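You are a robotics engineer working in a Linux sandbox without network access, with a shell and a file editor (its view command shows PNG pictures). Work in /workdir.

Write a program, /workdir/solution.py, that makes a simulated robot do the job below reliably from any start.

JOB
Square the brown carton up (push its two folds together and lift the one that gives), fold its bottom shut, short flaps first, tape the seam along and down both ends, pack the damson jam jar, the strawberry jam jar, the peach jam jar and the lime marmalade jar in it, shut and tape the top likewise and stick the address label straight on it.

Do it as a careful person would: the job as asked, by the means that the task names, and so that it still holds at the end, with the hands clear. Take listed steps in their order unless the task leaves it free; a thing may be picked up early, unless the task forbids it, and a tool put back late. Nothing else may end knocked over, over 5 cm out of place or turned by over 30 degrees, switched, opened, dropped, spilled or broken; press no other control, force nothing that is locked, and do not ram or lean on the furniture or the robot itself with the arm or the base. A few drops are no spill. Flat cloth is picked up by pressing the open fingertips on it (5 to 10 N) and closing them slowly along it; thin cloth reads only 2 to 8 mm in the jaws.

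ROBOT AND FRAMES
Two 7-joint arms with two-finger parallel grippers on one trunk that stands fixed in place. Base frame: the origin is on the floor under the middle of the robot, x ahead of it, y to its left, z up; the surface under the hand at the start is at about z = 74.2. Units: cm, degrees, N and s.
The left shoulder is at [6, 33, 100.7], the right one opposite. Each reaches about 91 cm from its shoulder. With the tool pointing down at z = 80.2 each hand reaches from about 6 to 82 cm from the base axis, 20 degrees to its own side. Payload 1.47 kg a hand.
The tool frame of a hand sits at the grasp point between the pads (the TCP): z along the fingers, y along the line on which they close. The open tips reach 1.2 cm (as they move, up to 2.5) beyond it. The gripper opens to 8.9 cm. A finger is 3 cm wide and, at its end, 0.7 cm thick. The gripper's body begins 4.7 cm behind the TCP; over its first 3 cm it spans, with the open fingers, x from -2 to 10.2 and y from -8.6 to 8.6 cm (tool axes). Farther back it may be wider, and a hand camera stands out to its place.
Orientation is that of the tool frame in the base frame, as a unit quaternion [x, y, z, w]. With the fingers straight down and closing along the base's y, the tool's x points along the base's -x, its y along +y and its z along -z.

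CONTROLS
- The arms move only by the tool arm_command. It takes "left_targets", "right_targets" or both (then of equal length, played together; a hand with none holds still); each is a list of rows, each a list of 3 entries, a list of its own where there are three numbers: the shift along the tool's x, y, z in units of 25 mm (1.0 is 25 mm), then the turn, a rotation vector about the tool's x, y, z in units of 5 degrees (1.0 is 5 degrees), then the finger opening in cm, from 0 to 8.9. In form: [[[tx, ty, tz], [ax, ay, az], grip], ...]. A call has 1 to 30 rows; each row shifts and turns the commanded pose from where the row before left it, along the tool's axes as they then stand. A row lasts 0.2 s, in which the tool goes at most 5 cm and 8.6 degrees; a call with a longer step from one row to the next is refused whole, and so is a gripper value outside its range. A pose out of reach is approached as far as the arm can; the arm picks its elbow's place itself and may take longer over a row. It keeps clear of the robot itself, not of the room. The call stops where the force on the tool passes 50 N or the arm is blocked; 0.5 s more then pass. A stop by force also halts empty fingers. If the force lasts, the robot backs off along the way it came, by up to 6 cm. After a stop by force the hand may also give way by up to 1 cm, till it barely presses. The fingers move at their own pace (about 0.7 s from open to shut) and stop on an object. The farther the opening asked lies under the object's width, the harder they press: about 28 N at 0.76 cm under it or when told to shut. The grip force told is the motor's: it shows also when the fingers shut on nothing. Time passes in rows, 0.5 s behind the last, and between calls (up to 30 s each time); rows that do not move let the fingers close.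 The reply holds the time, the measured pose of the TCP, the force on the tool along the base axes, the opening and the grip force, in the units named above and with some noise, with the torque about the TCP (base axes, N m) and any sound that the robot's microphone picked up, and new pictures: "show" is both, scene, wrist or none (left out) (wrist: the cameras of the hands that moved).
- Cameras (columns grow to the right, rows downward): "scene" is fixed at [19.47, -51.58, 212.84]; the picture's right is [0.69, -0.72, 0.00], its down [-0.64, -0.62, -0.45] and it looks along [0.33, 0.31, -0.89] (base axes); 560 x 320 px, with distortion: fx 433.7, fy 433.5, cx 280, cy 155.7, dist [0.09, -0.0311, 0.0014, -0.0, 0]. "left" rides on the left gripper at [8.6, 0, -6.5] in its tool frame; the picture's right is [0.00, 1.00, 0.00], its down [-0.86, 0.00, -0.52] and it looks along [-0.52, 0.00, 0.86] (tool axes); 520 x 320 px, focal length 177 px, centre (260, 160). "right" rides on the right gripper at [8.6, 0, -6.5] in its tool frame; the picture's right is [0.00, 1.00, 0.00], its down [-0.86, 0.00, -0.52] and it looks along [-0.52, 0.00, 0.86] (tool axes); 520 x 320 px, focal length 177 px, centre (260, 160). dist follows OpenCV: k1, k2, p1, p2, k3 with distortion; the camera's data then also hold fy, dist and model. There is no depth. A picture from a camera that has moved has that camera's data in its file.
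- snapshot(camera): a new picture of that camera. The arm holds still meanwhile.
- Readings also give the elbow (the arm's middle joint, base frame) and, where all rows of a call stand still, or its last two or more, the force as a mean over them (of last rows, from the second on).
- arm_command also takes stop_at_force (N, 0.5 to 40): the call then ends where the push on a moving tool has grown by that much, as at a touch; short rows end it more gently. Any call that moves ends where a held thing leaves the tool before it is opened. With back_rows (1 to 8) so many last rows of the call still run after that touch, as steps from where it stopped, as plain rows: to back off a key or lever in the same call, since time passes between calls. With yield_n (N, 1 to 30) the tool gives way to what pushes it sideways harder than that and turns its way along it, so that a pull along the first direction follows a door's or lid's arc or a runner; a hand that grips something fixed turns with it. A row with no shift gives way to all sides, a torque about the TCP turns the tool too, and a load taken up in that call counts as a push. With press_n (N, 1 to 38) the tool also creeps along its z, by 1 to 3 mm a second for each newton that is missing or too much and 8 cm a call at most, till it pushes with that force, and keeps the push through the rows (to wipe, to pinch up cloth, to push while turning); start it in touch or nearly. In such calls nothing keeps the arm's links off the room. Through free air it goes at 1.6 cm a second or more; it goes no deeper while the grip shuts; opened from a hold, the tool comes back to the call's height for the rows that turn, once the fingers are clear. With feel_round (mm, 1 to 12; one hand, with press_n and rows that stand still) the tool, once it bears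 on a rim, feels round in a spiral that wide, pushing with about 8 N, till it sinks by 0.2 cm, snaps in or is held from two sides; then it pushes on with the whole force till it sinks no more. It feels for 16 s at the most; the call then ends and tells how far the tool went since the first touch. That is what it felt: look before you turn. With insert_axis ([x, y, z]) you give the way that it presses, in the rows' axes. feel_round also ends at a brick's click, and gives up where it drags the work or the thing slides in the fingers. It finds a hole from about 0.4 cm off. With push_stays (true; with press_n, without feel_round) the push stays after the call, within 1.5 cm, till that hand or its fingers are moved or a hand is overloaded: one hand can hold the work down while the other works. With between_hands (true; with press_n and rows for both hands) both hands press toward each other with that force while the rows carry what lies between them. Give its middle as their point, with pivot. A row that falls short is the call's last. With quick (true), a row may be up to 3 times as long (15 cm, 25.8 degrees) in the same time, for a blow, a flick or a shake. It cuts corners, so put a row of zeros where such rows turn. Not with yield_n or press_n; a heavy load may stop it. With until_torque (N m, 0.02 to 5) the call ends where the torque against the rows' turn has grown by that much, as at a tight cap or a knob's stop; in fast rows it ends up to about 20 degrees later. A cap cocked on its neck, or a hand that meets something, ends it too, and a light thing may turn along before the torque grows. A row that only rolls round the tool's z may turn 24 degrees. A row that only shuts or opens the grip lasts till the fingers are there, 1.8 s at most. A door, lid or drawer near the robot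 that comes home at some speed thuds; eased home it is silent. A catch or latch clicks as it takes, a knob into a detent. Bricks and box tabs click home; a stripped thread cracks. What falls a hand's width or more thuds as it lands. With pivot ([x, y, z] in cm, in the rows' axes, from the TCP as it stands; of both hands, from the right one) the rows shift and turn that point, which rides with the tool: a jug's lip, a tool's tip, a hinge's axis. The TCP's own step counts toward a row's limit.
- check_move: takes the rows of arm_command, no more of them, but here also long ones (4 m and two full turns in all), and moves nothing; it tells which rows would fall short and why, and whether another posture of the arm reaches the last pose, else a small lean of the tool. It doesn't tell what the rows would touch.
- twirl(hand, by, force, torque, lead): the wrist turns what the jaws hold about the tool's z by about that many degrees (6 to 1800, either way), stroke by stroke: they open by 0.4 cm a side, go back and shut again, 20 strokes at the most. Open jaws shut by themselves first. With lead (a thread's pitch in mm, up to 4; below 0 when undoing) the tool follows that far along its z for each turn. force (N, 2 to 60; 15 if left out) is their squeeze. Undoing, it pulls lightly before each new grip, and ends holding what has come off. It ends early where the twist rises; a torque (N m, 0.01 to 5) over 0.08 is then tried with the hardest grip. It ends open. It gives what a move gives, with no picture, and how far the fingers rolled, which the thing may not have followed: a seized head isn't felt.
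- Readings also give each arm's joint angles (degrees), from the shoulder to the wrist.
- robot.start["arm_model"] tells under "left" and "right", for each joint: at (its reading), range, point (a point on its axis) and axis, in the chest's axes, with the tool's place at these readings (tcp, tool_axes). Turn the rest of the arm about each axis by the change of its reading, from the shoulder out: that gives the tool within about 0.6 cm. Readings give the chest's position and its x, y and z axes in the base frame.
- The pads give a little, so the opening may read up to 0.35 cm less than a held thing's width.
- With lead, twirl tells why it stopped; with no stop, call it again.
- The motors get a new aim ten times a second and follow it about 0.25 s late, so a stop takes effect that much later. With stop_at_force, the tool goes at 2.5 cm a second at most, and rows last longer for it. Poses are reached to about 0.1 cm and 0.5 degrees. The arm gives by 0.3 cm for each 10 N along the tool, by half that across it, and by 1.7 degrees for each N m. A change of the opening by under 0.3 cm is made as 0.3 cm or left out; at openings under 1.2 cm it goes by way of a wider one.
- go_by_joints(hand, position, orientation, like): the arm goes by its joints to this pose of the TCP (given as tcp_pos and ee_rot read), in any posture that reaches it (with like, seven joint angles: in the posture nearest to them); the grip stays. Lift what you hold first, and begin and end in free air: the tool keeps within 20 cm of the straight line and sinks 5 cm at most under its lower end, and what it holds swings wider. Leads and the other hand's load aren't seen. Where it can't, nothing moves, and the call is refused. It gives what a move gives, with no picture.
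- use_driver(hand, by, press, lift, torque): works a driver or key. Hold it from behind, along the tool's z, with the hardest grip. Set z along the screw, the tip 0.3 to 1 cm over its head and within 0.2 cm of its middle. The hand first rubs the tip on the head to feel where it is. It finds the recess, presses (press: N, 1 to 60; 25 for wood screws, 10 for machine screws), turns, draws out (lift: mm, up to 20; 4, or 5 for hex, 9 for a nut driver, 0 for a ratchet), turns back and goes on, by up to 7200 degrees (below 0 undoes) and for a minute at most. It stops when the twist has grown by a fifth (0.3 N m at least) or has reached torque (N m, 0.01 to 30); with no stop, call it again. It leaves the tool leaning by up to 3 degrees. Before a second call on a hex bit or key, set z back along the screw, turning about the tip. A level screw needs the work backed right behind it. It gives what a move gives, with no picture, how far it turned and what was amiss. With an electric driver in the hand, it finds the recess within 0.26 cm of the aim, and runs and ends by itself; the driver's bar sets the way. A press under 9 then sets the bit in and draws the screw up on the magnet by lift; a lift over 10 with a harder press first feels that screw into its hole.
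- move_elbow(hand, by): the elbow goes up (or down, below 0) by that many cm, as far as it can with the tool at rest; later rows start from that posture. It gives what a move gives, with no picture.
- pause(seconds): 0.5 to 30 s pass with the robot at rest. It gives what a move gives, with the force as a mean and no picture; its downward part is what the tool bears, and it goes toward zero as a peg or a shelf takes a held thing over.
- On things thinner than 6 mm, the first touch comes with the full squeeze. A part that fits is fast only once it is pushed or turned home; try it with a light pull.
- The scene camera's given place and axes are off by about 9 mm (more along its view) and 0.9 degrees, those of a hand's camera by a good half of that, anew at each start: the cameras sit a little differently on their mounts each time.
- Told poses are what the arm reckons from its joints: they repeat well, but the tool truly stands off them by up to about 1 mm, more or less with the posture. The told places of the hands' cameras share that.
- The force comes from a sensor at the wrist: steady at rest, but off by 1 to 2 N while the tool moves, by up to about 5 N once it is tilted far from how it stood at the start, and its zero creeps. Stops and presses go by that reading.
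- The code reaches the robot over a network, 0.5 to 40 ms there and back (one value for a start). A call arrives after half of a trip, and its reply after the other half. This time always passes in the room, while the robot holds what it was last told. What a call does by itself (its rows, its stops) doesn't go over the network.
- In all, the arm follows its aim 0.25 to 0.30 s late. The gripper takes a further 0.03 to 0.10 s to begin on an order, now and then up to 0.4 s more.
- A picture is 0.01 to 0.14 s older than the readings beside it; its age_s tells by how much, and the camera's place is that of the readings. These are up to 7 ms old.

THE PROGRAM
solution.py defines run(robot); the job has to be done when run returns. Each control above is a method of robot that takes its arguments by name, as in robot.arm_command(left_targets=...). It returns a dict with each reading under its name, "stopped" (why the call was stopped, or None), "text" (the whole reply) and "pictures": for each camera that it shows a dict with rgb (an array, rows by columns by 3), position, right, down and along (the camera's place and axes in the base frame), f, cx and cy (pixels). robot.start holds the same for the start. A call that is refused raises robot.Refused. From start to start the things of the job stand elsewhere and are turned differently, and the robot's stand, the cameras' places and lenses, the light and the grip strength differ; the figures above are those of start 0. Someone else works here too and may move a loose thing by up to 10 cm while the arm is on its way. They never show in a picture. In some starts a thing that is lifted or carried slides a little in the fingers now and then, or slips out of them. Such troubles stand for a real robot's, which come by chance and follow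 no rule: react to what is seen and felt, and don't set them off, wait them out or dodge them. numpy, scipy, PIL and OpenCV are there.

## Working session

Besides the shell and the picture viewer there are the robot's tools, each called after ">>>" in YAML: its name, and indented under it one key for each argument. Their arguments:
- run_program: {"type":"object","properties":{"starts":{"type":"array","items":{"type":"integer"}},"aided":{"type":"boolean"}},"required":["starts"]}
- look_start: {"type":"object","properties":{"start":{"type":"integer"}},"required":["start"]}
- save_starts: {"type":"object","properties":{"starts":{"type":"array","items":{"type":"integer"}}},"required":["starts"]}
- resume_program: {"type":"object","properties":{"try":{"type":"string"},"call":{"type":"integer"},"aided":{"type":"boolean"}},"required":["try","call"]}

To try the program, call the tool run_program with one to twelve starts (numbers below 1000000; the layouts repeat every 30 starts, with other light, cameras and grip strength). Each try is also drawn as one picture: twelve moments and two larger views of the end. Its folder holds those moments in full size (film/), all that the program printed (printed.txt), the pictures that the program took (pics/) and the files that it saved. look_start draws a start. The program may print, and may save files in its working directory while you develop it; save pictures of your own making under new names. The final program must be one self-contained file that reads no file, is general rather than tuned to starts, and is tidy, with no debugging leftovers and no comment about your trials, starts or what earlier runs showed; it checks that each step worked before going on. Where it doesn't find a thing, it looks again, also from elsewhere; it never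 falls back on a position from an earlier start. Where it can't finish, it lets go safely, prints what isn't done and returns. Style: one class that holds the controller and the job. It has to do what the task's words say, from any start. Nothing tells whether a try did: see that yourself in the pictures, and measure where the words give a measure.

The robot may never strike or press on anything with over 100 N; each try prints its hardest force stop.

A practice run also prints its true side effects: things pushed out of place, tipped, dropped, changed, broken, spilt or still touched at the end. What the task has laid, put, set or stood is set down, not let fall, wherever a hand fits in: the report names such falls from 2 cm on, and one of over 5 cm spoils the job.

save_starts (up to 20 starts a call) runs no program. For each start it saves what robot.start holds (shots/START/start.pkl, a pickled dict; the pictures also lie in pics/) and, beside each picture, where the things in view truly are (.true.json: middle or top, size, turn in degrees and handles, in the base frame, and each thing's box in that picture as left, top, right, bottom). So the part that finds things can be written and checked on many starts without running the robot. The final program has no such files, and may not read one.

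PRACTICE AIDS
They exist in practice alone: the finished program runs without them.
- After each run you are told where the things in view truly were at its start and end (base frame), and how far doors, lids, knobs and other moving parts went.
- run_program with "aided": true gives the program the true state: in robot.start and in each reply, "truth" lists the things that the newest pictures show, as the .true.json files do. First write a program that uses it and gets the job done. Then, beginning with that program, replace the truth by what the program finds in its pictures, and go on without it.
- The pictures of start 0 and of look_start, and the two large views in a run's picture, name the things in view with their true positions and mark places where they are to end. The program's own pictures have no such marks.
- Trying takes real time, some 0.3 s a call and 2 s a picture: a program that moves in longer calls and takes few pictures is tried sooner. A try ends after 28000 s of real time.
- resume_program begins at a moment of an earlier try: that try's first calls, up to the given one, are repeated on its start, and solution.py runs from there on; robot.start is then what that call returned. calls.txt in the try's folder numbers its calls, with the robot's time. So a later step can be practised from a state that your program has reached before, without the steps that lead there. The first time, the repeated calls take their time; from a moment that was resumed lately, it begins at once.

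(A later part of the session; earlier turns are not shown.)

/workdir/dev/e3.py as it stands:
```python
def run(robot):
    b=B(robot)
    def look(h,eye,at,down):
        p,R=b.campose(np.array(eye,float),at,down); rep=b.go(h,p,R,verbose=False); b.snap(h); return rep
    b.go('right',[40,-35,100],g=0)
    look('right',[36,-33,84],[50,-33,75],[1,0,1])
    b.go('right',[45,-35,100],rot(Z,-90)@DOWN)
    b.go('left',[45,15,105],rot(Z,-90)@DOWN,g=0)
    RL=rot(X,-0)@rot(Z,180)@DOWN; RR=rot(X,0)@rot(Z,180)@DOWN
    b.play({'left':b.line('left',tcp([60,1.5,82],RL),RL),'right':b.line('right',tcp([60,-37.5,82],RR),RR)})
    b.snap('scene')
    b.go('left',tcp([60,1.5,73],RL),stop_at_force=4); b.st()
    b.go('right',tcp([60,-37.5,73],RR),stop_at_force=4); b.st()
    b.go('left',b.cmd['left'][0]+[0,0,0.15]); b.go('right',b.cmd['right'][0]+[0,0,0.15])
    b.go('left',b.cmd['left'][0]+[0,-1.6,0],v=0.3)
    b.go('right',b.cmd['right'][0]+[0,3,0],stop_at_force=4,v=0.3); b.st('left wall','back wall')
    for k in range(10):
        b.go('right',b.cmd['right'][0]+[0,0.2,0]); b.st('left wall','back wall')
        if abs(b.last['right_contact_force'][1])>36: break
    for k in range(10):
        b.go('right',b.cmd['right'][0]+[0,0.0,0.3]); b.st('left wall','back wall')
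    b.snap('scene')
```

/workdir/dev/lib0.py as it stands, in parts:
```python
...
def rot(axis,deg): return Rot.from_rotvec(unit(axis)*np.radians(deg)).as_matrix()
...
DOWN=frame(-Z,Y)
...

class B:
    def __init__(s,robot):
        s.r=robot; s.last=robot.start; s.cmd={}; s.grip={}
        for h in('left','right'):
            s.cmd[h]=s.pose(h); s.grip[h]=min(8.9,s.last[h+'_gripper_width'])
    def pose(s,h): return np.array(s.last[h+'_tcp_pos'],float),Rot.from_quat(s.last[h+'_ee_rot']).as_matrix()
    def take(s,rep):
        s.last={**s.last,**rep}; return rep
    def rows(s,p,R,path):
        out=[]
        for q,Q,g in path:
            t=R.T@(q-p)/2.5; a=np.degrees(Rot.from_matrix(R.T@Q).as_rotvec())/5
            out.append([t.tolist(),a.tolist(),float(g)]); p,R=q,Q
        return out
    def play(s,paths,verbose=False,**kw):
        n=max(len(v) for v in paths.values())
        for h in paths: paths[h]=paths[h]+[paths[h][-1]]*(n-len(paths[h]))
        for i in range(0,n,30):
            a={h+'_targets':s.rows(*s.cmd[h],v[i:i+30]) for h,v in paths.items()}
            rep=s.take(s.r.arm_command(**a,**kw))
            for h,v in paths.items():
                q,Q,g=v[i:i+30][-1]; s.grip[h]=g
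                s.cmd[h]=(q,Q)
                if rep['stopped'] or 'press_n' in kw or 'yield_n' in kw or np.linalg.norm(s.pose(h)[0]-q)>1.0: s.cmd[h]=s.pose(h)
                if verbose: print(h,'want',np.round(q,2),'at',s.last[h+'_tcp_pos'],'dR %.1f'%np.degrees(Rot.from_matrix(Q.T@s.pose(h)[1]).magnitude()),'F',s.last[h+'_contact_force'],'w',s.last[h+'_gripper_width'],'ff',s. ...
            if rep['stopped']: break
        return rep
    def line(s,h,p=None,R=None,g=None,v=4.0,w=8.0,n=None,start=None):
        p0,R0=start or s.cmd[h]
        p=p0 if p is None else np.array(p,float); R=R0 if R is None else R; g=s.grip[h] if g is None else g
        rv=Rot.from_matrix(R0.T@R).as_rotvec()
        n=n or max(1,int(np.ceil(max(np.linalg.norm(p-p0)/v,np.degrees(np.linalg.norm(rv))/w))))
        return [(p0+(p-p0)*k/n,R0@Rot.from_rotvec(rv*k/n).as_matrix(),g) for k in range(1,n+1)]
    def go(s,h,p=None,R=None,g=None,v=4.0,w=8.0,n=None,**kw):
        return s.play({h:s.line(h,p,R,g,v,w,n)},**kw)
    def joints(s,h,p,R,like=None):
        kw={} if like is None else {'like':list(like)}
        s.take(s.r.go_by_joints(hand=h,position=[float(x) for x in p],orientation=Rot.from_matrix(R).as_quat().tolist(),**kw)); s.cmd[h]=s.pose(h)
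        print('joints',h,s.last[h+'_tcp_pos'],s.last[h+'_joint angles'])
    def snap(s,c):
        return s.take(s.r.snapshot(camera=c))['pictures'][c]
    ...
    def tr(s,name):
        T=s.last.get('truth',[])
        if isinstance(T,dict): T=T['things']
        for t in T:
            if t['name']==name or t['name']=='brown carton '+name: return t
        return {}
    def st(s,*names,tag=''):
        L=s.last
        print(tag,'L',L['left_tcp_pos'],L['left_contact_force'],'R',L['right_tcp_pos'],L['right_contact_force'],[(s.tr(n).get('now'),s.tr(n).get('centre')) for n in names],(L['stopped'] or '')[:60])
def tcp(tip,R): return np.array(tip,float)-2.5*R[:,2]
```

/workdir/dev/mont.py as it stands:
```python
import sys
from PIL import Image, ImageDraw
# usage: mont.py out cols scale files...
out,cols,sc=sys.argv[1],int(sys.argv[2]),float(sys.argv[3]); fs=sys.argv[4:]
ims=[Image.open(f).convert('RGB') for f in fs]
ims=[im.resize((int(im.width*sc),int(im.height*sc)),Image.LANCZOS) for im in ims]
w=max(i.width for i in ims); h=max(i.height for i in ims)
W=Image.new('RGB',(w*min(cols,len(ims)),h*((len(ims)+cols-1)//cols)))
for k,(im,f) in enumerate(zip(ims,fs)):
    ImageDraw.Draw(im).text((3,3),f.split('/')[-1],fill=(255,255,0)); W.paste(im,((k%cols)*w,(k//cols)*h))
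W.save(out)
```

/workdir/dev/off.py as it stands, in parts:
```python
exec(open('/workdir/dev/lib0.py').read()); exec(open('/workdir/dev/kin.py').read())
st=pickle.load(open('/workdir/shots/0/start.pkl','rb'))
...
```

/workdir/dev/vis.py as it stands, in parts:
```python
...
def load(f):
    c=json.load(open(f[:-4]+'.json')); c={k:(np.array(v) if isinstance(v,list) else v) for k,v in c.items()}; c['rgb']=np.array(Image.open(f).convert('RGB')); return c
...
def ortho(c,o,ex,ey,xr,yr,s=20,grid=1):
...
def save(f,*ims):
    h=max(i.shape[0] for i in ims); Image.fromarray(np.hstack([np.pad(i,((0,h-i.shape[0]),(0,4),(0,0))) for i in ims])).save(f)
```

```bash
cd /workdir; R=runs/008_start0; head -4 $R/printed.txt | cut -c1-250; ls $R/pics; python3 dev/mont.py v/a.png 2 1.6 $R/pics/00[3-9]*.png $R/pics/01*.png
```

```text
 L [44.61, 15.66, 104.97] [0.0, 0.0, 0.0] R [46.21, -35.16, 98.71] [-0.2, 0.1, -0.1] [] 
 L [44.6, 15.67, 104.99] [-0.1, 0.1, 0.1] R [59.45, -37.44, 76.67] [-0.4, -0.2, 1.1] [] stopped in row 7 (right hand): the force on the tool changed
 L [44.62, 14.08, 105.16] [0.0, 0.2, 0.1] R [59.47, -34.41, 76.73] [-0.2, -0.4, -0.1] [(2.0, [60.1, -5.8, 75.0]), (178.0, [60.0, -22.8, 75.3])] 
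 L [44.62, 14.07, 105.16] [0.1, 0.1, 0.1] R [59.42, -34.17, 76.73] [0.1, -0.6, 0.0] [(2.0, [60.2, -5.6, 75.0]), (178.0, [60.0, -22.6, 75.3])] 
000_left.json
000_left.png
000_right.json
000_right.png
000_scene.json
000_scene.png
003_right.json
003_right.png
009_scene.json
009_scene.png
040_scene.json
040_scene.pngTraceback (most recent call last):
  File "/workdir/dev/mont.py", line 5, in <module>
    ims=[Image.open(f).convert('RGB') for f in fs]
         ~~~~~~~~~~^^^
    fp = builtins.open(filename, "rb")
FileNotFoundError: [Errno 2] No such file or directory: 'runs/008_start0/pics/01*.png'
```

View /workdir/v/a.png

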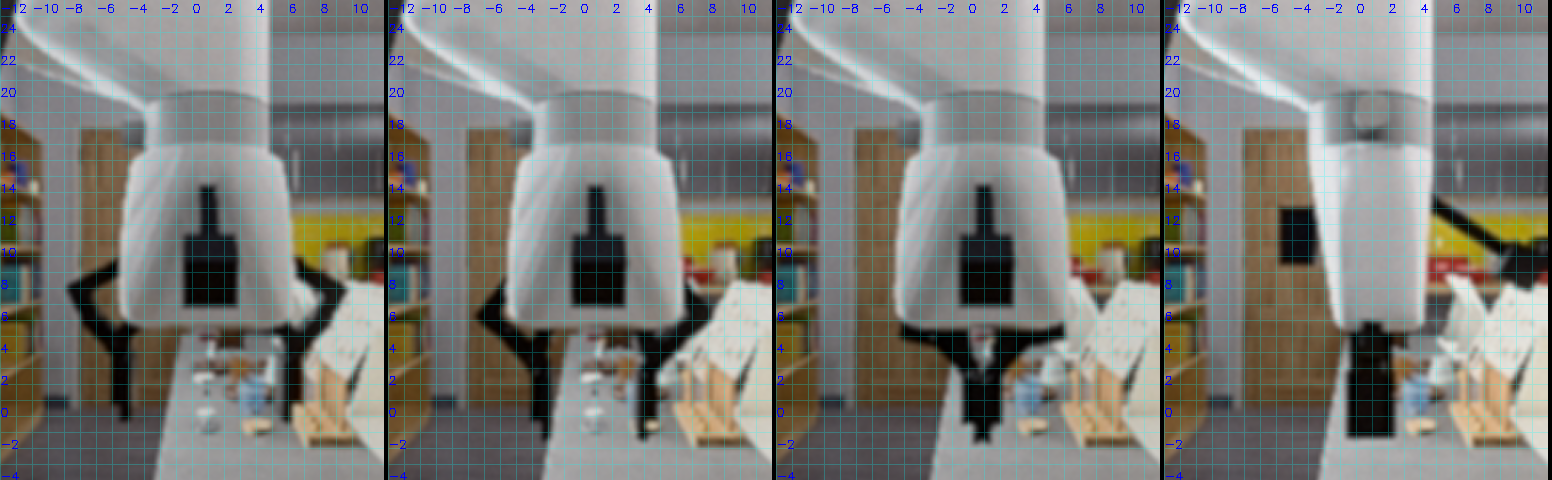

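```bash
cd /workdir; python3 - <<'EOF'
s=open('dev/lib0.py').read()
s=s.replace("class B:","""import builtins
def print(*a):
    with open('log.txt','a') as f: builtins.print(*a,file=f)
class B:""")
s=s.replace("                if verbose:","                if verbose or (rep['stopped'] and 'as was asked' not in rep['stopped']) or (not rep['stopped'] and np.linalg.norm(s.pose(h)[0]-q)>1.0):").replace("[:70])","[:170],s.last[h+'_joint angles'])")
open('dev/lib0.py','w').write(s)
s=open('dev/e3.py').read()
s=s.replace("    b.go('left',[45,15,105],rot(Z,-90)@DOWN,g=0)\n","    b.joints('left',[50,15,100],rot(Z,180)@DOWN,like=[15,5,5,100,0,70,10]); b.go('left',g=0)\n")
open('dev/e3.py','w').write(s)
EOF
cat dev/lib0.py dev/e3.py > solution.py; R=runs/008_start0; python3 dev/mont.py v/a.png 2 1.6 $R/pics/003*.png $R/pics/009*.png; cat $R/calls.txt | head -9
```

```text
1 1.8 s arm_command
2 3.5 s arm_command
3 3.5 s snapshot
4 6.5 s arm_command
5 10.3 s arm_command
6 11.8 s arm_command
7 11.8 s snapshot
8 12.6 s arm_command
9 23.8 s arm_command
```

View /workdir/v/a.png

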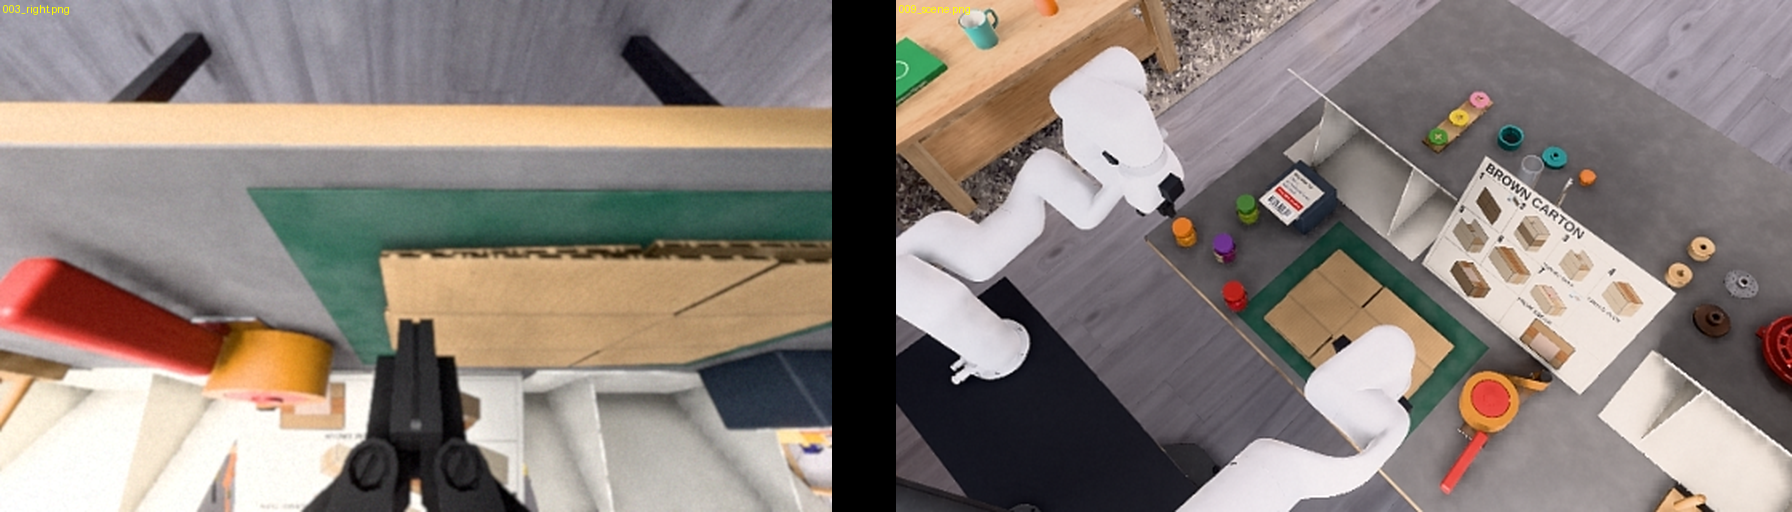

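>>> run_program:
  starts: [0]
  aided: true

```text
start 0: the program ran to its end; ended at 44 s after 35 calls; force stops 0; side effects: jam carton is still touched; jam carton left is still touched; jam carton back is still touched; picture: runs/009_start0/film.png
truly, at the start (base frame, cm): brown carton middle [60.0, -11.0, 74.4], turned -90.0 degrees; damson jam jar middle [53.1, 16.0, 77.1], turned -117.0 degrees; brown carton inside top [56.0, -11.0, 81.5], turned -90.0 degrees; strawberry jam jar middle [47.0, 5.7, 77.2], turned 133.0 degrees; peach jam jar middle [49.5, 25.4, 77.1], turned 138.0 degrees; lime marmalade jar middle [63.3, 19.9, 77.1], turned 174.0 degrees; address label middle [71.0, 13.0, 81.5], turned -90.0 degrees; brown carton left bottom flap middle [52.3, -8.0, 75.0], turned to 0.0 degrees (shut 90.0, open 0.0); brown carton front bottom flap middle [51.9, -11.0, 74.4], turned to 0.0 degrees (shut 90.0, open 0.0); brown carton back bottom flap middle [51.9, -25.0, 75.3], turned to 0.0 degrees (shut 90.0, open 0.0); brown carton left wall middle [60.0, -8.0, 75.0], turned to 2.0 degrees (shut 90.0, open 0.0); brown carton back wall middle [60.0, -25.0, 75.3], turned to 178.0 degrees (shut 90.0, open 0.0); brown carton left top flap middle [67.7, -8.0, 75.0], turned to 0.0 degrees (shut 90.0, open 0.0); brown carton front top flap middle [68.1, -11.0, 74.4], turned to 0.0 degrees (shut 90.0, open 0.0); brown carton back top flap middle [68.1, -25.0, 75.3], turned to 0.0 degrees (shut 90.0, open 0.0)
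truly, at the end (base frame, cm): brown carton middle [60.2, -9.4, 75.3], turned -90.0 degrees; damson jam jar middle [53.1, 16.0, 77.1], turned -117.0 degrees; brown carton inside top [56.3, -8.8, 82.4], turned -90.0 degrees; strawberry jam jar middle [47.0, 5.7, 77.2], turned 133.0 degrees; peach jam jar middle [49.5, 25.4, 77.1], turned 138.0 degrees; lime marmalade jar middle [63.3, 19.9, 77.1], turned 174.0 degrees; address label middle [71.0, 13.0, 81.5], turned -90.0 degrees; brown carton left wall middle [60.3, -6.4, 75.6], turned to 2.1 degrees (shut 90.0, open 0.0); brown carton right wall middle [60.1, -26.4, 77.0], turned to 2.1 degrees (shut 90.0, open 0.0); brown carton left bottom flap middle [52.5, -6.3, 75.6], turned to 0.0 degrees (shut 90.0, open 0.0); brown carton left top flap middle [68.0, -6.4, 75.6], turned to 0.0 degrees (shut 90.0, open 0.0); brown carton back wall middle [60.1, -23.3, 77.4], turned to 177.9 degrees (shut 90.0, open 0.0); brown carton right top flap middle [67.8, -26.4, 77.0], turned to -0.0 degrees (shut 90.0, open 0.0); brown carton front bottom flap middle [52.1, -9.3, 75.3], turned to 0.0 degrees (shut 90.0, open 0.0); brown carton front top flap middle [68.4, -9.5, 75.3], turned to 0.0 degrees (shut 90.0, open 0.0); brown carton back bottom flap middle [52.0, -23.2, 77.4], turned to 0.0 degrees (shut 90.0, open 0.0)
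truly, parts that move: brown carton left bottom flap turns from 90 (shut) to 0 (open) degrees: 0 at the start, 0 to 0 on the way, 0 at the end; brown carton front bottom flap turns from 90 (shut) to 0 (open) degrees: 0 at the start, 0 to 0 on the way, 0 at the end; brown carton back bottom flap turns from 90 (shut) to 0 (open) degrees: 0 at the start, 0 to 0 on the way, 0 at the end; brown carton left wall turns from 90 (shut) to 0 (open) degrees: 2 at the start, 2 to 2.1 on the way, 2.1 at the end; brown carton back wall turns from 90 (shut) to 0 (open) degrees: 178 at the start, 177.9 to 178 on the way, 177.9 at the end; brown carton left top flap turns from 90 (shut) to 0 (open) degrees: 0 at the start, 0 to 0 on the way, 0 at the end; brown carton front top flap turns from 90 (shut) to 0 (open) degrees: 0 at the start, 0 to 0 on the way, 0 at the end; brown carton back top flap turns from 90 (shut) to 0 (open) degrees: 0 at the start, 0 to 0 on the way, 0 at the end
```

```bash
cd /workdir; R=runs/009_start0; ls $R; cut -c1-200 $R/log.txt
```

```text
calls.txt
film
film.png
log.txt
pics
printed.txt
solution.py
joints left [50.0, 15.0, 100.01] [22.0, -0.2, 0.2, 111.7, -0.1, 68.3, 22.2]
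 L [59.88, 1.51, 76.68] [-0.7, 0.2, 1.1] R [59.98, -37.51, 84.49] [0.1, -0.3, -0.2] [] stopped in row 3 (left hand): the force on the tool changed 
 L [59.92, 1.5, 76.68] [0.2, -0.1, 0.3] R [59.95, -37.49, 76.62] [-0.1, -0.5, 0.8] [] stopped in row 3 (right hand): the force on the tool changed
 L [59.99, 0.09, 76.86] [0.1, 0.9, 0.5] R [59.95, -35.75, 76.81] [0.3, -0.7, 0.0] [(2.0, [60.0, -7.4, 75.0]), (178.0, [60.0, -24.4, 75.3])] stopped in row 9 (right hand): the force on the tool changed
 L [60.0, 0.13, 76.86] [0.0, 1.8, 0.9] R [59.96, -35.71, 76.81] [0.3, -2.3, 0.2] [(2.0, [60.0, -7.4, 75.0]), (178.0, [60.0, -24.4, 75.3])] 
 L [60.04, 0.23, 76.85] [-0.2, 3.3, 1.2] R [59.94, -35.59, 76.81] [0.3, -4.3, 0.0] [(2.0, [60.1, -7.3, 75.0]), (178.0, [60.1, -24.3, 75.3])] 
 L [60.06, 0.32, 76.86] [0.0, 4.2, 1.6] R [59.96, -35.47, 76.83] [-0.2, -5.3, -0.1] [(2.0, [60.1, -7.2, 75.0]), (178.0, [60.1, -24.2, 75.3])] 
 L [60.1, 0.42, 76.85] [-0.3, 5.5, 1.8] R [59.94, -35.38, 76.8] [-0.1, -6.5, -0.1] [(2.0, [60.1, -7.1, 75.0]), (178.0, [60.1, -24.1, 75.3])] 
 L [60.1, 0.49, 76.84] [-0.2, 6.1, 2.1] R [59.92, -35.31, 76.8] [0.1, -7.3, -0.3] [(2.0, [60.1, -7.0, 75.0]), (178.0, [60.1, -24.0, 75.3])] 
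 L [60.15, 0.55, 76.85] [-0.2, 7.1, 2.3] R [59.9, -35.21, 76.81] [0.0, -8.3, 0.0] [(2.0, [60.1, -6.9, 75.0]), (178.0, [60.1, -23.9, 75.3])] 
 L [60.17, 0.66, 76.86] [-0.3, 8.3, 2.4] R [59.9, -35.08, 76.82] [-0.2, -10.0, -0.1] [(2.0, [60.2, -6.8, 75.0]), (178.0, [60.1, -23.8, 75.3])] 
 L [60.2, 0.75, 76.85] [-0.1, 9.2, 2.7] R [59.93, -35.01, 76.83] [-0.2, -11.0, 0.3] [(2.0, [60.2, -6.7, 75.0]), (178.0, [60.1, -23.7, 75.3])] 
 L [60.21, 0.84, 76.85] [-0.3, 10.1, 3.0] R [59.91, -34.93, 76.86] [0.0, -11.8, 0.2] [(2.0, [60.2, -6.6, 75.0]), (178.0, [60.1, -23.6, 75.3])] 
right want [ 59.95 -33.75  76.81] at [59.93, -34.77, 76.82] dR 0.8 F [-0.2, -13.4, 0.1] w 0.0 ff 19.7  [23.3, 33.0, -26.7, 111.2, 21.0, 40.8, -15.1]
 L [60.27, 0.97, 76.86] [-0.4, 11.6, 3.5] R [59.93, -34.77, 76.82] [-0.2, -13.4, 0.1] [(2.0, [60.2, -6.5, 75.0]), (178.0, [60.1, -23.5, 75.3])] 
 L [60.28, 1.0, 76.86] [-0.6, 11.9, 3.6] R [59.94, -34.73, 77.08] [-0.2, -13.5, 0.3] [(2.0, [60.3, -6.4, 75.1]), (178.0, [60.1, -23.4, 75.4])] 
 L [60.28, 1.01, 76.86] [-0.4, 12.0, 3.6] R [59.91, -34.73, 77.37] [-0.1, -12.8, 0.0] [(2.0, [60.3, -6.4, 75.1]), (178.0, [60.1, -23.4, 75.7])] 
 L [60.29, 1.02, 76.86] [-0.5, 12.0, 3.6] R [59.87, -34.71, 77.71] [0.1, -13.2, 0.2] [(2.0, [60.3, -6.4, 75.2]), (178.0, [60.1, -23.4, 75.9])] 
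 L [60.29, 1.02, 76.86] [-0.5, 12.2, 3.6] R [59.92, -34.67, 77.95] [-0.2, -12.2, 0.0] [(2.0, [60.3, -6.4, 75.2]), (178.0, [60.1, -23.4, 76.1])] 
 L [60.26, 1.0, 76.88] [-0.4, 12.2, 3.5] R [59.97, -34.65, 78.29] [-0.1, -11.7, 0.1] [(2.0, [60.3, -6.4, 75.3]), (178.0, [60.1, -23.4, 76.3])] 
 L [60.27, 1.0, 76.88] [-0.3, 12.0, 3.7] R [59.95, -34.64, 78.59] [-0.1, -11.3, 0.5] [(2.0, [60.3, -6.4, 75.4]), (178.0, [60.1, -23.4, 76.5])] 
 L [60.27, 1.0, 76.88] [-0.3, 12.2, 3.5] R [59.93, -34.61, 78.91] [-0.3, -11.1, 0.3] [(2.0, [60.3, -6.4, 75.4]), (178.0, [60.1, -23.3, 76.7])] 
 L [60.27, 0.99, 76.88] [-0.2, 12.0, 3.5] R [59.91, -34.58, 79.19] [-0.2, -11.0, 0.5] [(2.0, [60.3, -6.4, 75.5]), (178.0, [60.1, -23.3, 76.9])] 
 L [60.27, 0.99, 76.88] [-0.3, 12.0, 3.7] R [59.94, -34.56, 79.54] [-0.5, -10.5, 0.7] [(2.1, [60.3, -6.4, 75.6]), (177.9, [60.1, -23.3, 77.2])] 
 L [60.27, 0.99, 76.88] [-0.1, 12.0, 3.5] R [59.94, -34.53, 79.8] [-0.2, -10.8, 0.8] [(2.1, [60.3, -6.4, 75.6]), (177.9, [60.1, -23.3, 77.4])] 
```

```bash
cd /workdir; sed -n 11,16p runs/009_start0/calls.txt; cat > dev/e4.py <<'EOF'
def run(robot):
    b=B(robot); b.grip={'left':0,'right':0}
    N=('left wall','back wall','right wall')
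    b.st(*N)
    for F in (15,22,30,37):
        r=b.play({'left':b.line('left',n=10),'right':b.line('right',n=10)},press_n=F,between_hands=True); b.st(*N)
    print(r['text'][:600])
    for k in range(6):
        r=b.play({'left':b.line('left',n=5),'right':b.line('right',b.cmd['right'][0]+[0,0,0.7],n=5)},press_n=37,between_hands=True); b.st(*N)
    b.snap('scene');b.snap('right');b.snap('left')
EOF
cat dev/lib0.py dev/e4.py > solution.py
```

```text
11 24.0 s arm_command
12 24.7 s arm_command
13 26.5 s arm_command
14 28.7 s arm_command
15 29.4 s arm_command
16 30.2 s arm_command
```

>>> resume_program:
  try: "009_start0"
  call: 14
  aided: true

```text
start 0: the program ran to its end; ended at 48 s after 13 calls; force stops 0; side effects: jam carton is still touched; jam carton left is still touched; jam carton back is still touched; picture: runs/010_start0/film.png
truly, at the start (base frame, cm): brown carton middle [60.0, -11.0, 74.4], turned -90.0 degrees; damson jam jar middle [53.1, 16.0, 77.1], turned -117.0 degrees; brown carton inside top [56.0, -11.0, 81.5], turned -90.0 degrees; strawberry jam jar middle [47.0, 5.7, 77.2], turned 133.0 degrees; peach jam jar middle [49.5, 25.4, 77.1], turned 138.0 degrees; lime marmalade jar middle [63.3, 19.9, 77.1], turned 174.0 degrees; address label middle [71.0, 13.0, 81.5], turned -90.0 degrees; brown carton left bottom flap middle [52.3, -8.0, 75.0], turned to 0.0 degrees (shut 90.0, open 0.0); brown carton front bottom flap middle [51.9, -11.0, 74.4], turned to 0.0 degrees (shut 90.0, open 0.0); brown carton back bottom flap middle [51.9, -25.0, 75.3], turned to 0.0 degrees (shut 90.0, open 0.0); brown carton left wall middle [60.0, -8.0, 75.0], turned to 2.0 degrees (shut 90.0, open 0.0); brown carton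 back wall middle [60.0, -25.0, 75.3], turned to 178.0 degrees (shut 90.0, open 0.0); brown carton left top flap middle [67.7, -8.0, 75.0], turned to 0.0 degrees (shut 90.0, open 0.0); brown carton front top flap middle [68.1, -11.0, 74.4], turned to 0.0 degrees (shut 90.0, open 0.0); brown carton back top flap middle [68.1, -25.0, 75.3], turned to 0.0 degrees (shut 90.0, open 0.0)
truly, at the end (base frame, cm): brown carton middle [60.9, -10.7, 74.4], turned -92.0 degrees; damson jam jar middle [53.1, 16.0, 77.1], turned -117.0 degrees; brown carton inside top [56.9, -10.5, 81.5], turned -92.0 degrees; strawberry jam jar middle [47.0, 5.7, 77.2], turned 133.0 degrees; peach jam jar middle [49.5, 25.4, 77.1], turned 138.0 degrees; lime marmalade jar middle [63.3, 19.9, 77.1], turned 174.0 degrees; address label middle [71.0, 13.0, 81.5], turned -90.0 degrees; brown carton left wall middle [61.0, -7.1, 77.4], turned to 22.2 degrees (shut 90.0, open 0.0); brown carton right wall middle [60.4, -27.2, 77.0], turned to 22.2 degrees (shut 90.0, open 0.0); brown carton left bottom flap middle [53.3, -6.8, 77.4], turned to -0.0 degrees (shut 90.0, open 0.0); brown carton left top flap middle [68.7, -7.3, 77.4], turned to -0.0 degrees (shut 90.0, open 0.0); brown carton back wall middle [60.5, -23.6, 80.0], turned to 157.9 degrees (shut 90.0, open 0.0); brown carton right top flap middle [68.1, -27.4, 77.0], turned to -0.0 degrees (shut 90.0, open 0.0); brown carton front bottom flap middle [52.8, -10.4, 74.4], turned to 0.1 degrees (shut 90.0, open 0.0); brown carton back bottom flap middle [52.4, -23.4, 80.0], turned to -0.0 degrees (shut 90.0, open 0.0); brown carton back top flap middle [68.6, -23.9, 80.0], turned to -0.0 degrees (shut 90.0, open 0.0)
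truly, parts that move: brown carton left bottom flap turns from 90 (shut) to 0 (open) degrees: 0 at the start, 0 to 0 on the way, -0 at the end; brown carton front bottom flap turns from 90 (shut) to 0 (open) degrees: 0 at the start, 0 to 0.1 on the way, 0.1 at the end; brown carton back bottom flap turns from 90 (shut) to 0 (open) degrees: 0 at the start, 0 to 0 on the way, -0 at the end; brown carton left wall turns from 90 (shut) to 0 (open) degrees: 2 at the start, 2 to 22.2 on the way, 22.2 at the end; brown carton back wall turns from 90 (shut) to 0 (open) degrees: 178 at the start, 157.9 to 178 on the way, 157.9 at the end; brown carton left top flap turns from 90 (shut) to 0 (open) degrees: 0 at the start, 0 to 0 on the way, -0 at the end; brown carton front top flap turns from 90 (shut) to 0 (open) degrees: 0 at the start, 0 to 0.1 on the way, 0.1 at the end; brown carton back top flap turns from 90 (shut) to 0 (open) degrees: 0 at the start, 0 to 0 on the way, -0 at the end
```

```bash
cd /workdir; R=$(ls -d runs/* | tail -1); echo $R; cut -c1-230 $R/log.txt | grep -v -e '^left_' -e '^right_'
```

```text
runs/010_start0
 L [59.99, 0.09, 76.84] [0.1, 0.9, 0.5] R [59.96, -35.76, 76.8] [0.3, -0.7, 0.0] [(2.0, [60.0, -7.4, 75.0]), (178.0, [60.0, -24.4, 75.3]), (None, None)] stopped in row 9 (right hand): the force on the tool changed
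 L [60.31, -0.05, 76.87] [-1.6, 15.4, 4.4] R [59.89, -35.75, 76.81] [-0.4, -14.8, 0.1] [(2.0, [60.3, -7.5, 75.0]), (178.0, [60.1, -24.5, 75.3]), (None, None)] 
 L [60.54, -0.11, 76.9] [-1.8, 21.5, 7.2] R [59.91, -35.72, 76.88] [-0.5, -22.1, 0.0] [(2.0, [60.5, -7.4, 75.0]), (178.0, [60.2, -24.4, 75.3]), (None, None)] 
 L [60.76, -0.23, 76.93] [-2.1, 29.2, 8.7] R [59.86, -35.69, 76.85] [-0.8, -30.0, 0.5] [(2.1, [60.6, -7.4, 75.0]), (178.0, [60.2, -24.4, 75.3]), (None, None)] 
 L [60.9, -0.25, 76.93] [-3.2, 36.7, 11.4] R [59.81, -35.67, 76.9] [-1.0, -36.5, 0.7] [(2.1, [60.8, -7.4, 75.0]), (178.0, [60.2, -24.4, 75.3]), (None, None)] 
clock: 38.9
 L [60.94, -0.26, 76.93] [-3.6, 37.7, 11.7] R [59.84, -35.64, 77.65] [-0.6, -36.1, 1.2] [(2.1, [60.8, -7.4, 75.2]), (177.9, [60.3, -24.4, 75.8]), (None, None)] 
 L [60.99, -0.27, 76.94] [-2.5, 37.3, 11.1] R [59.84, -35.58, 78.37] [-0.6, -36.0, 1.8] [(2.1, [60.8, -7.4, 75.3]), (177.9, [60.3, -24.4, 76.3]), (None, None)] 
 L [61.03, -0.28, 76.96] [-2.5, 37.9, 11.3] R [59.9, -35.39, 79.25] [-1.8, -35.2, 5.4] [(12.0, [60.9, -7.3, 76.2]), (168.0, [60.3, -24.2, 77.7]), (None, None)] 
 L [61.04, -0.31, 76.96] [-1.7, 38.3, 11.0] R [59.99, -35.22, 80.08] [-1.7, -34.2, 7.4] [(15.5, [60.9, -7.2, 76.6]), (164.5, [60.4, -24.0, 78.5]), (None, None)] 
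 L [61.07, -0.33, 76.96] [-2.6, 40.1, 11.6] R [60.01, -35.02, 80.83] [-2.2, -33.8, 8.5] [(18.8, [60.9, -7.1, 77.0]), (161.3, [60.4, -23.8, 79.3]), (None, None)] 
 L [61.17, -0.43, 76.99] [-1.7, 40.5, 11.4] R [60.09, -34.87, 81.62] [-2.1, -33.7, 9.0] [(22.2, [61.0, -7.1, 77.4]), (157.9, [60.5, -23.6, 80.0]), (None, None)] 
```

```bash
cd /workdir; tail -5 runs/010_start0/calls.txt; cat > dev/e4.py <<'EOF'
def run(robot):
    b=B(robot); b.grip={'left':0,'right':0}
    N=('left wall','back wall')
    b.st(*N)
    for F in (20,10,6):
        r=b.play({'left':b.line('left',n=5),'right':b.line('right',n=5)},press_n=F,between_hands=True); b.st(*N)
    RL=rot(X,-30)@rot(Z,180)@DOWN; RR=rot(X,20)@rot(Z,180)@DOWN
    tl=b.cmd['left'][0]+2.5*b.cmd['left'][1][:,2]; tr=b.cmd['right'][0]+2.5*b.cmd['right'][1][:,2]
    b.play({'left':b.line('left',tcp(tl+[0,0,0.35],RL),RL,n=8),'right':b.line('right',tcp(tr,RR),RR,n=8)}); b.st(*N)
    t0=np.radians(b.tr('left wall')['now'])
    for th in (30,40,50,60,70,80):
        t=np.radians(th)
        b.go('right',tcp(tr+[0,14*(np.cos(t0)-np.cos(t)),14*(np.sin(t)-np.sin(t0))],RR),v=1); b.st(*N)
    b.snap('scene')
    for k in range(6):
        b.go('right',b.cmd['right'][0]+[0,-1,0],v=1); b.st(*N)
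    robot.pause(seconds=10); b.snap('scene'); b.st(*N)
EOF
cat dev/lib0.py dev/e4.py > solution.py
```

```text
23 46.6 s arm_command
24 48.2 s arm_command
25 48.2 s snapshot
26 48.3 s snapshot
27 48.3 s snapshot
```

>>> resume_program:
  try: "010_start0"
  call: 24
  aided: true

```text
start 0: the program ran to its end; ended at 77 s after 19 calls; force stops 0; side effects: jam carton right is still touched; jam carton left is still touched; picture: runs/011_start0/film.png
truly, at the start (base frame, cm): brown carton middle [60.0, -11.0, 74.4], turned -90.0 degrees; damson jam jar middle [53.1, 16.0, 77.1], turned -117.0 degrees; brown carton inside top [56.0, -11.0, 81.5], turned -90.0 degrees; strawberry jam jar middle [47.0, 5.7, 77.2], turned 133.0 degrees; peach jam jar middle [49.5, 25.4, 77.1], turned 138.0 degrees; lime marmalade jar middle [63.3, 19.9, 77.1], turned 174.0 degrees; address label middle [71.0, 13.0, 81.5], turned -90.0 degrees; brown carton left bottom flap middle [52.3, -8.0, 75.0], turned to 0.0 degrees (shut 90.0, open 0.0); brown carton front bottom flap middle [51.9, -11.0, 74.4], turned to 0.0 degrees (shut 90.0, open 0.0); brown carton back bottom flap middle [51.9, -25.0, 75.3], turned to 0.0 degrees (shut 90.0, open 0.0); brown carton left wall middle [60.0, -8.0, 75.0], turned to 2.0 degrees (shut 90.0, open 0.0); brown carton back wall middle [60.0, -25.0, 75.3], turned to 178.0 degrees (shut 90.0, open 0.0); brown carton left top flap middle [67.7, -8.0, 75.0], turned to 0.0 degrees (shut 90.0, open 0.0); brown carton front top flap middle [68.1, -11.0, 74.4], turned to 0.0 degrees (shut 90.0, open 0.0); brown carton back top flap middle [68.1, -25.0, 75.3], turned to 0.0 degrees (shut 90.0, open 0.0)
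truly, at the end (base frame, cm): brown carton middle [60.1, -11.5, 75.6], turned -90.0 degrees; damson jam jar middle [53.1, 16.0, 77.1], turned -117.0 degrees; brown carton inside top [56.1, -10.6, 82.7], turned -90.0 degrees; strawberry jam jar middle [47.0, 5.7, 77.2], turned 133.0 degrees; peach jam jar middle [49.5, 25.4, 77.1], turned 138.0 degrees; lime marmalade jar middle [63.3, 19.9, 77.1], turned 174.0 degrees; address label middle [71.0, 13.0, 81.5], turned -90.0 degrees; brown carton left wall middle [60.1, -5.4, 80.4], turned to 48.1 degrees (shut 90.0, open 0.0); brown carton right wall middle [60.1, -25.5, 82.7], turned to 48.1 degrees (shut 90.0, open 0.0); brown carton left bottom flap middle [52.3, -5.4, 80.4], turned to -0.0 degrees (shut 90.0, open 0.0); brown carton left top flap middle [67.8, -5.4, 80.4], turned to -0.0 degrees (shut 90.0, open 0.0); brown carton back wall middle [60.1, -19.4, 87.5], turned to 131.9 degrees (shut 90.0, open 0.0); brown carton right top flap middle [67.8, -25.5, 82.6], turned to -0.0 degrees (shut 90.0, open 0.0); brown carton front bottom flap middle [51.9, -11.5, 75.6], turned to 0.1 degrees (shut 90.0, open 0.0); brown carton back bottom flap middle [51.9, -19.4, 87.5], turned to -0.0 degrees (shut 90.0, open 0.0); brown carton front top flap middle [68.2, -11.5, 75.6], turned to 0.1 degrees (shut 90.0, open 0.0)
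truly, parts that move: brown carton left bottom flap turns from 90 (shut) to 0 (open) degrees: 0 at the start, 0 to 0 on the way, -0 at the end; brown carton front bottom flap turns from 90 (shut) to 0 (open) degrees: 0 at the start, 0 to 0.1 on the way, 0.1 at the end; brown carton back bottom flap turns from 90 (shut) to 0 (open) degrees: 0 at the start, 0 to 0 on the way, -0 at the end; brown carton left wall turns from 90 (shut) to 0 (open) degrees: 2 at the start, 2 to 82 on the way, 48.1 at the end; brown carton back wall turns from 90 (shut) to 0 (open) degrees: 178 at the start, 98 to 178 on the way, 131.9 at the end; brown carton left top flap turns from 90 (shut) to 0 (open) degrees: 0 at the start, 0 to 0 on the way, -0 at the end; brown carton front top flap turns from 90 (shut) to 0 (open) degrees: 0 at the start, 0 to 0.1 on the way, 0.1 at the end; brown carton back top flap turns from 90 (shut) to 0 (open) degrees: 0 at the start, 0 to 0 on the way, -0 at the end
```

```bash
cd /workdir; R=$(ls -d runs/* | tail -1); echo $R; cut -c1-200 $R/log.txt | grep -v -e '^left_' -e '^right_'
```

```text
runs/011_start0
 L [61.15, -0.43, 76.99] [-1.7, 40.5, 11.4] R [60.09, -34.88, 81.62] [-2.1, -33.7, 9.0] [(22.2, [61.0, -7.1, 77.4]), (157.9, [60.5, -23.6, 80.0])] 
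 L [60.96, -0.46, 77.0] [4.1, 22.0, 6.9] R [60.1, -35.0, 81.59] [-0.1, -19.6, 6.0] [(22.1, [60.9, -7.2, 77.4]), (157.9, [60.5, -23.7, 80.0])] 
 L [60.62, -0.43, 76.98] [2.1, 12.1, 8.0] R [60.05, -35.19, 81.47] [0.0, -10.1, 2.2] [(21.7, [60.6, -7.3, 77.3]), (158.4, [60.3, -23.9, 79.9])] 
 L [60.47, -0.39, 76.92] [2.5, 6.6, 6.3] R [60.05, -35.28, 81.48] [-0.1, -5.9, 0.7] [(21.7, [60.4, -7.4, 77.3]), (158.4, [60.3, -23.9, 79.9])] 
 L [60.06, 0.53, 76.48] [0.7, 3.7, 0.9] R [60.02, -35.93, 81.28] [0.0, -4.1, 0.5] [(20.3, [60.1, -7.5, 77.6]), (159.7, [60.1, -24.1, 80.2])] 
 L [60.05, 0.58, 76.48] [-0.4, 4.4, 1.2] R [60.04, -35.01, 83.45] [0.0, -5.3, 1.1] [(27.5, [60.2, -7.0, 78.5]), (152.5, [60.1, -23.2, 82.2])] 
 L [60.05, 0.58, 76.48] [0.0, 4.0, 1.1] R [60.0, -33.53, 85.41] [0.2, -4.2, 1.1] [(39.1, [60.2, -6.3, 79.6]), (140.9, [60.1, -21.7, 84.3])] 
 L [60.05, 0.58, 76.48] [0.2, 3.9, 0.8] R [60.04, -31.71, 87.12] [0.1, -3.9, 1.1] [(50.3, [60.2, -5.4, 80.5]), (129.7, [60.2, -19.9, 86.0])] 
 L [60.05, 0.56, 76.48] [0.2, 3.6, 0.9] R [59.94, -29.65, 88.57] [0.0, -2.8, 1.0] [(61.3, [60.2, -4.4, 81.1]), (118.7, [60.2, -17.8, 87.5])] 
 L [60.0, 0.44, 76.51] [0.3, 2.5, 0.6] R [59.93, -27.38, 89.58] [-0.1, -2.5, 1.2] [(71.5, [60.1, -3.4, 81.3]), (108.5, [60.0, -15.6, 88.4])] 
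 L [60.01, 0.43, 76.51] [0.0, 2.5, 0.6] R [59.97, -25.06, 90.19] [0.1, -2.3, 0.8] [(82.0, [60.1, -2.3, 81.5]), (98.0, [60.1, -13.3, 88.9])] 
 L [59.95, 0.32, 76.52] [-0.3, 1.5, 0.7] R [59.95, -25.98, 90.25] [-0.1, -1.9, 0.8] [(77.7, [60.0, -2.8, 81.5]), (102.3, [60.0, -14.2, 88.9])] 
 L [59.96, 0.33, 76.52] [-0.3, 0.8, 0.9] R [59.89, -27.01, 90.17] [-0.4, -1.9, 0.5] [(72.4, [60.0, -3.3, 81.4]), (107.6, [60.0, -15.2, 88.7])] 
 L [59.97, 0.35, 76.53] [-0.4, 0.9, 1.0] R [59.92, -28.04, 90.17] [0.0, -1.5, 0.5] [(66.6, [60.0, -3.8, 81.2]), (113.4, [60.0, -16.3, 88.6])] 
 L [59.98, 0.34, 76.54] [-0.3, 1.0, 1.3] R [59.94, -29.06, 90.16] [0.3, -1.0, 0.2] [(60.7, [60.0, -4.3, 81.0]), (119.3, [60.0, -17.3, 88.3])] 
 L [59.97, 0.34, 76.51] [-0.2, 0.7, 0.8] R [59.92, -30.02, 90.17] [0.0, -0.9, 0.2] [(54.5, [60.0, -4.8, 80.8]), (125.5, [60.0, -18.3, 88.1])] 
 L [59.96, 0.33, 76.51] [-0.3, 0.6, 0.6] R [59.98, -31.05, 90.18] [-0.1, -0.6, 0.0] [(48.1, [60.0, -5.4, 80.4]), (131.9, [60.1, -19.4, 87.5])] 
 L [59.96, 0.33, 76.51] [-0.3, 0.6, 0.6] R [59.98, -31.05, 90.18] [-0.1, -0.6, 0.0] [(48.1, [60.1, -5.4, 80.4]), (131.9, [60.1, -19.4, 87.5])] 
```

```bash
cd /workdir; python3 -c "
exec(open('dev/vis.py').read())
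import pickle
ims=[]
for s in range(30):
    P=pickle.load(open(f'shots/{s}/start.pkl','rb'))['pictures']
    im=ortho(P['right'],[0,0,75],[0,-1,0],[1,0,0],(-40,80),(35,100),3,grid=0)
    im2=ortho(P['scene'],[0,0,75],[0,-1,0],[1,0,0],(-40,80),(35,100),3,grid=0)
    white=(im2.min(2)>170)|(im2.max(2)==0)
    im2[white]=im[white]
    for y in range(-40,80,20): cv2.line(im2,((y+40)*3,0),((y+40)*3,200),(0,255,255) if y else (0,0,255),1)
    for x in range(40,100,20): cv2.line(im2,(0,(100-x)*3),(360,(100-x)*3),(0,255,255),1)
    cv2.putText(im2,str(s),(2,14),0,0.55,(255,0,0),2); ims.append(im2)
Image.fromarray(np.vstack([np.hstack(ims[i*5:i*5+5]) for i in range(6)])).save('v/a.png')
"
```

```text
(no output)
```

View /workdir/v/a.png

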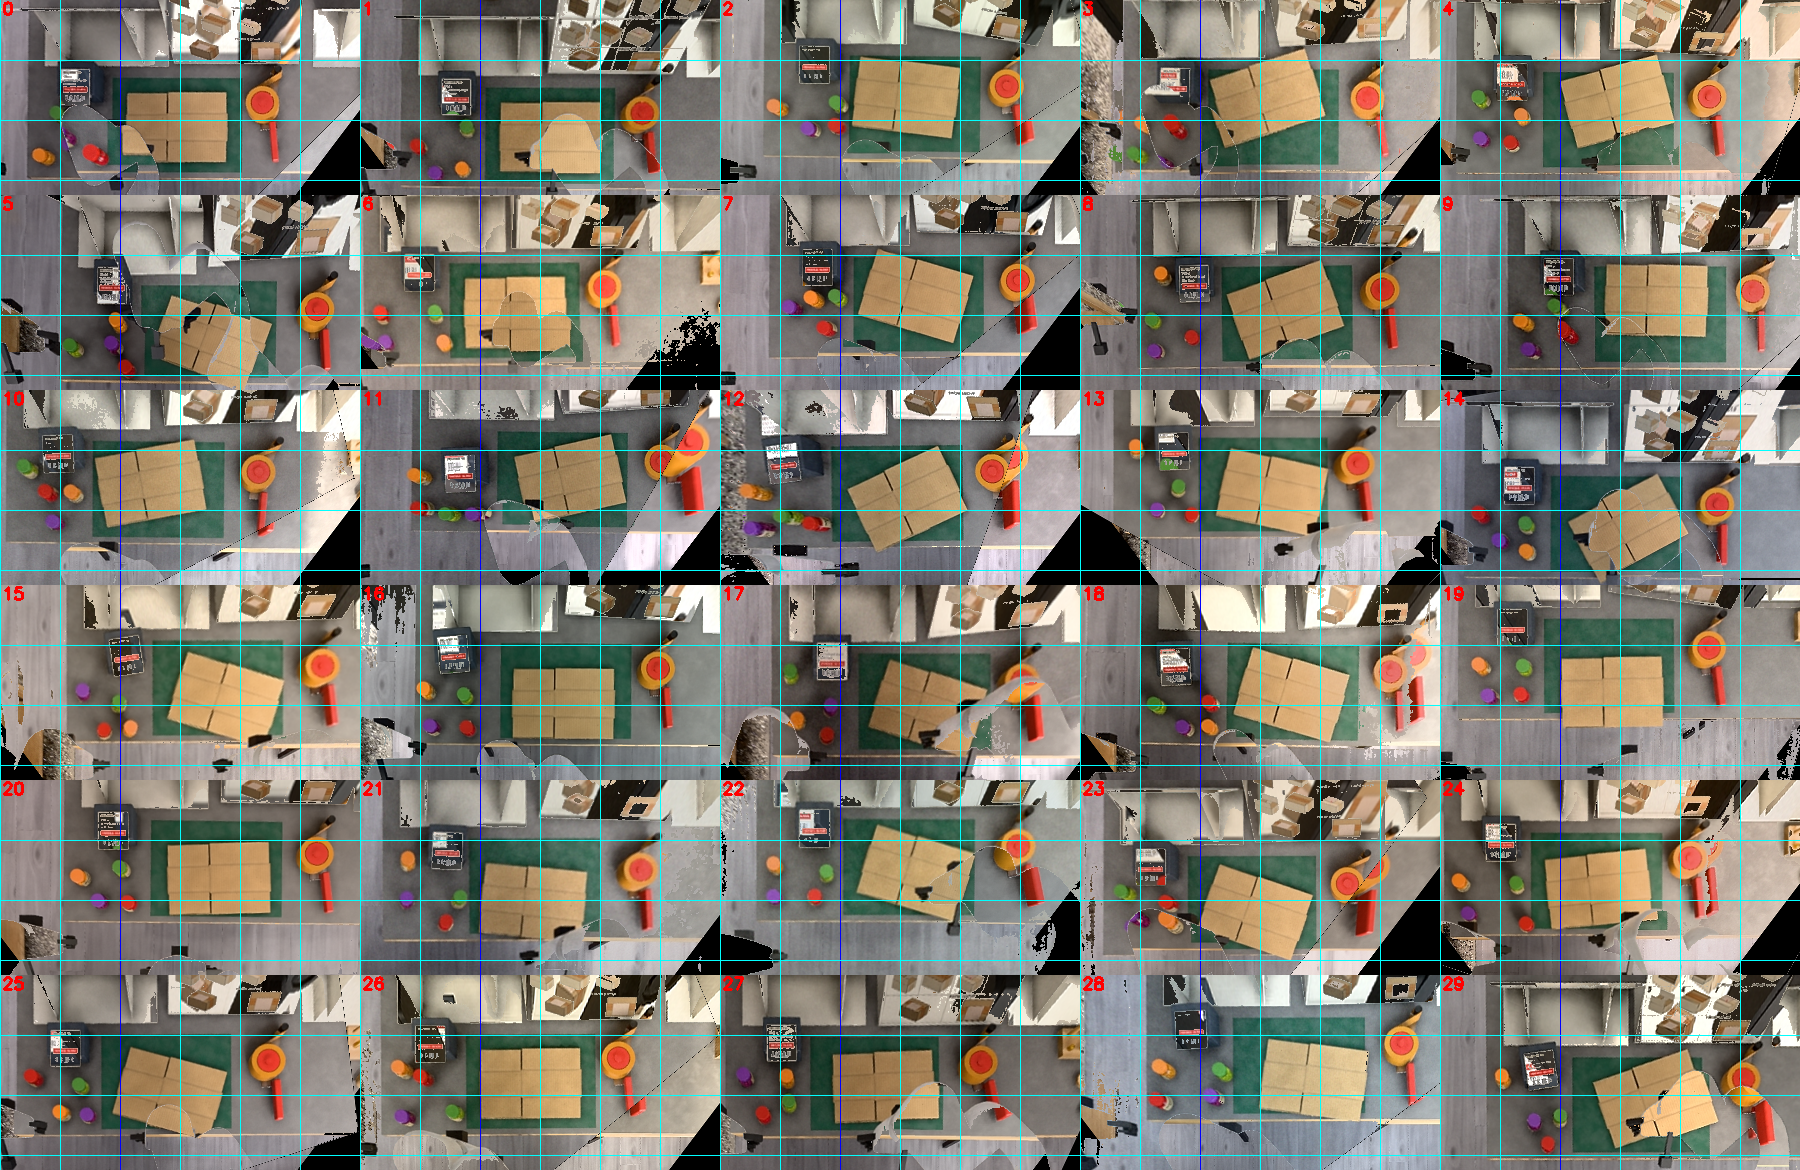

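```bash
cd /workdir; cat > dev/e4.py <<'EOF'
def run(robot):
    b=B(robot); b.grip={'left':0,'right':0}
    print(robot.start['text'])
    RL=rot(Z,180)@DOWN
    r=b.go('left',tcp([60,1.5,82],RL),RL); print(r['text'][:400])
    print(robot.check_move(left_targets=b.rows(*b.cmd['left'],b.line('left',tcp([60,1.5,92],RL),RL))))
EOF
cat dev/lib0.py dev/e4.py > solution.py
```

```text
(no output)
```

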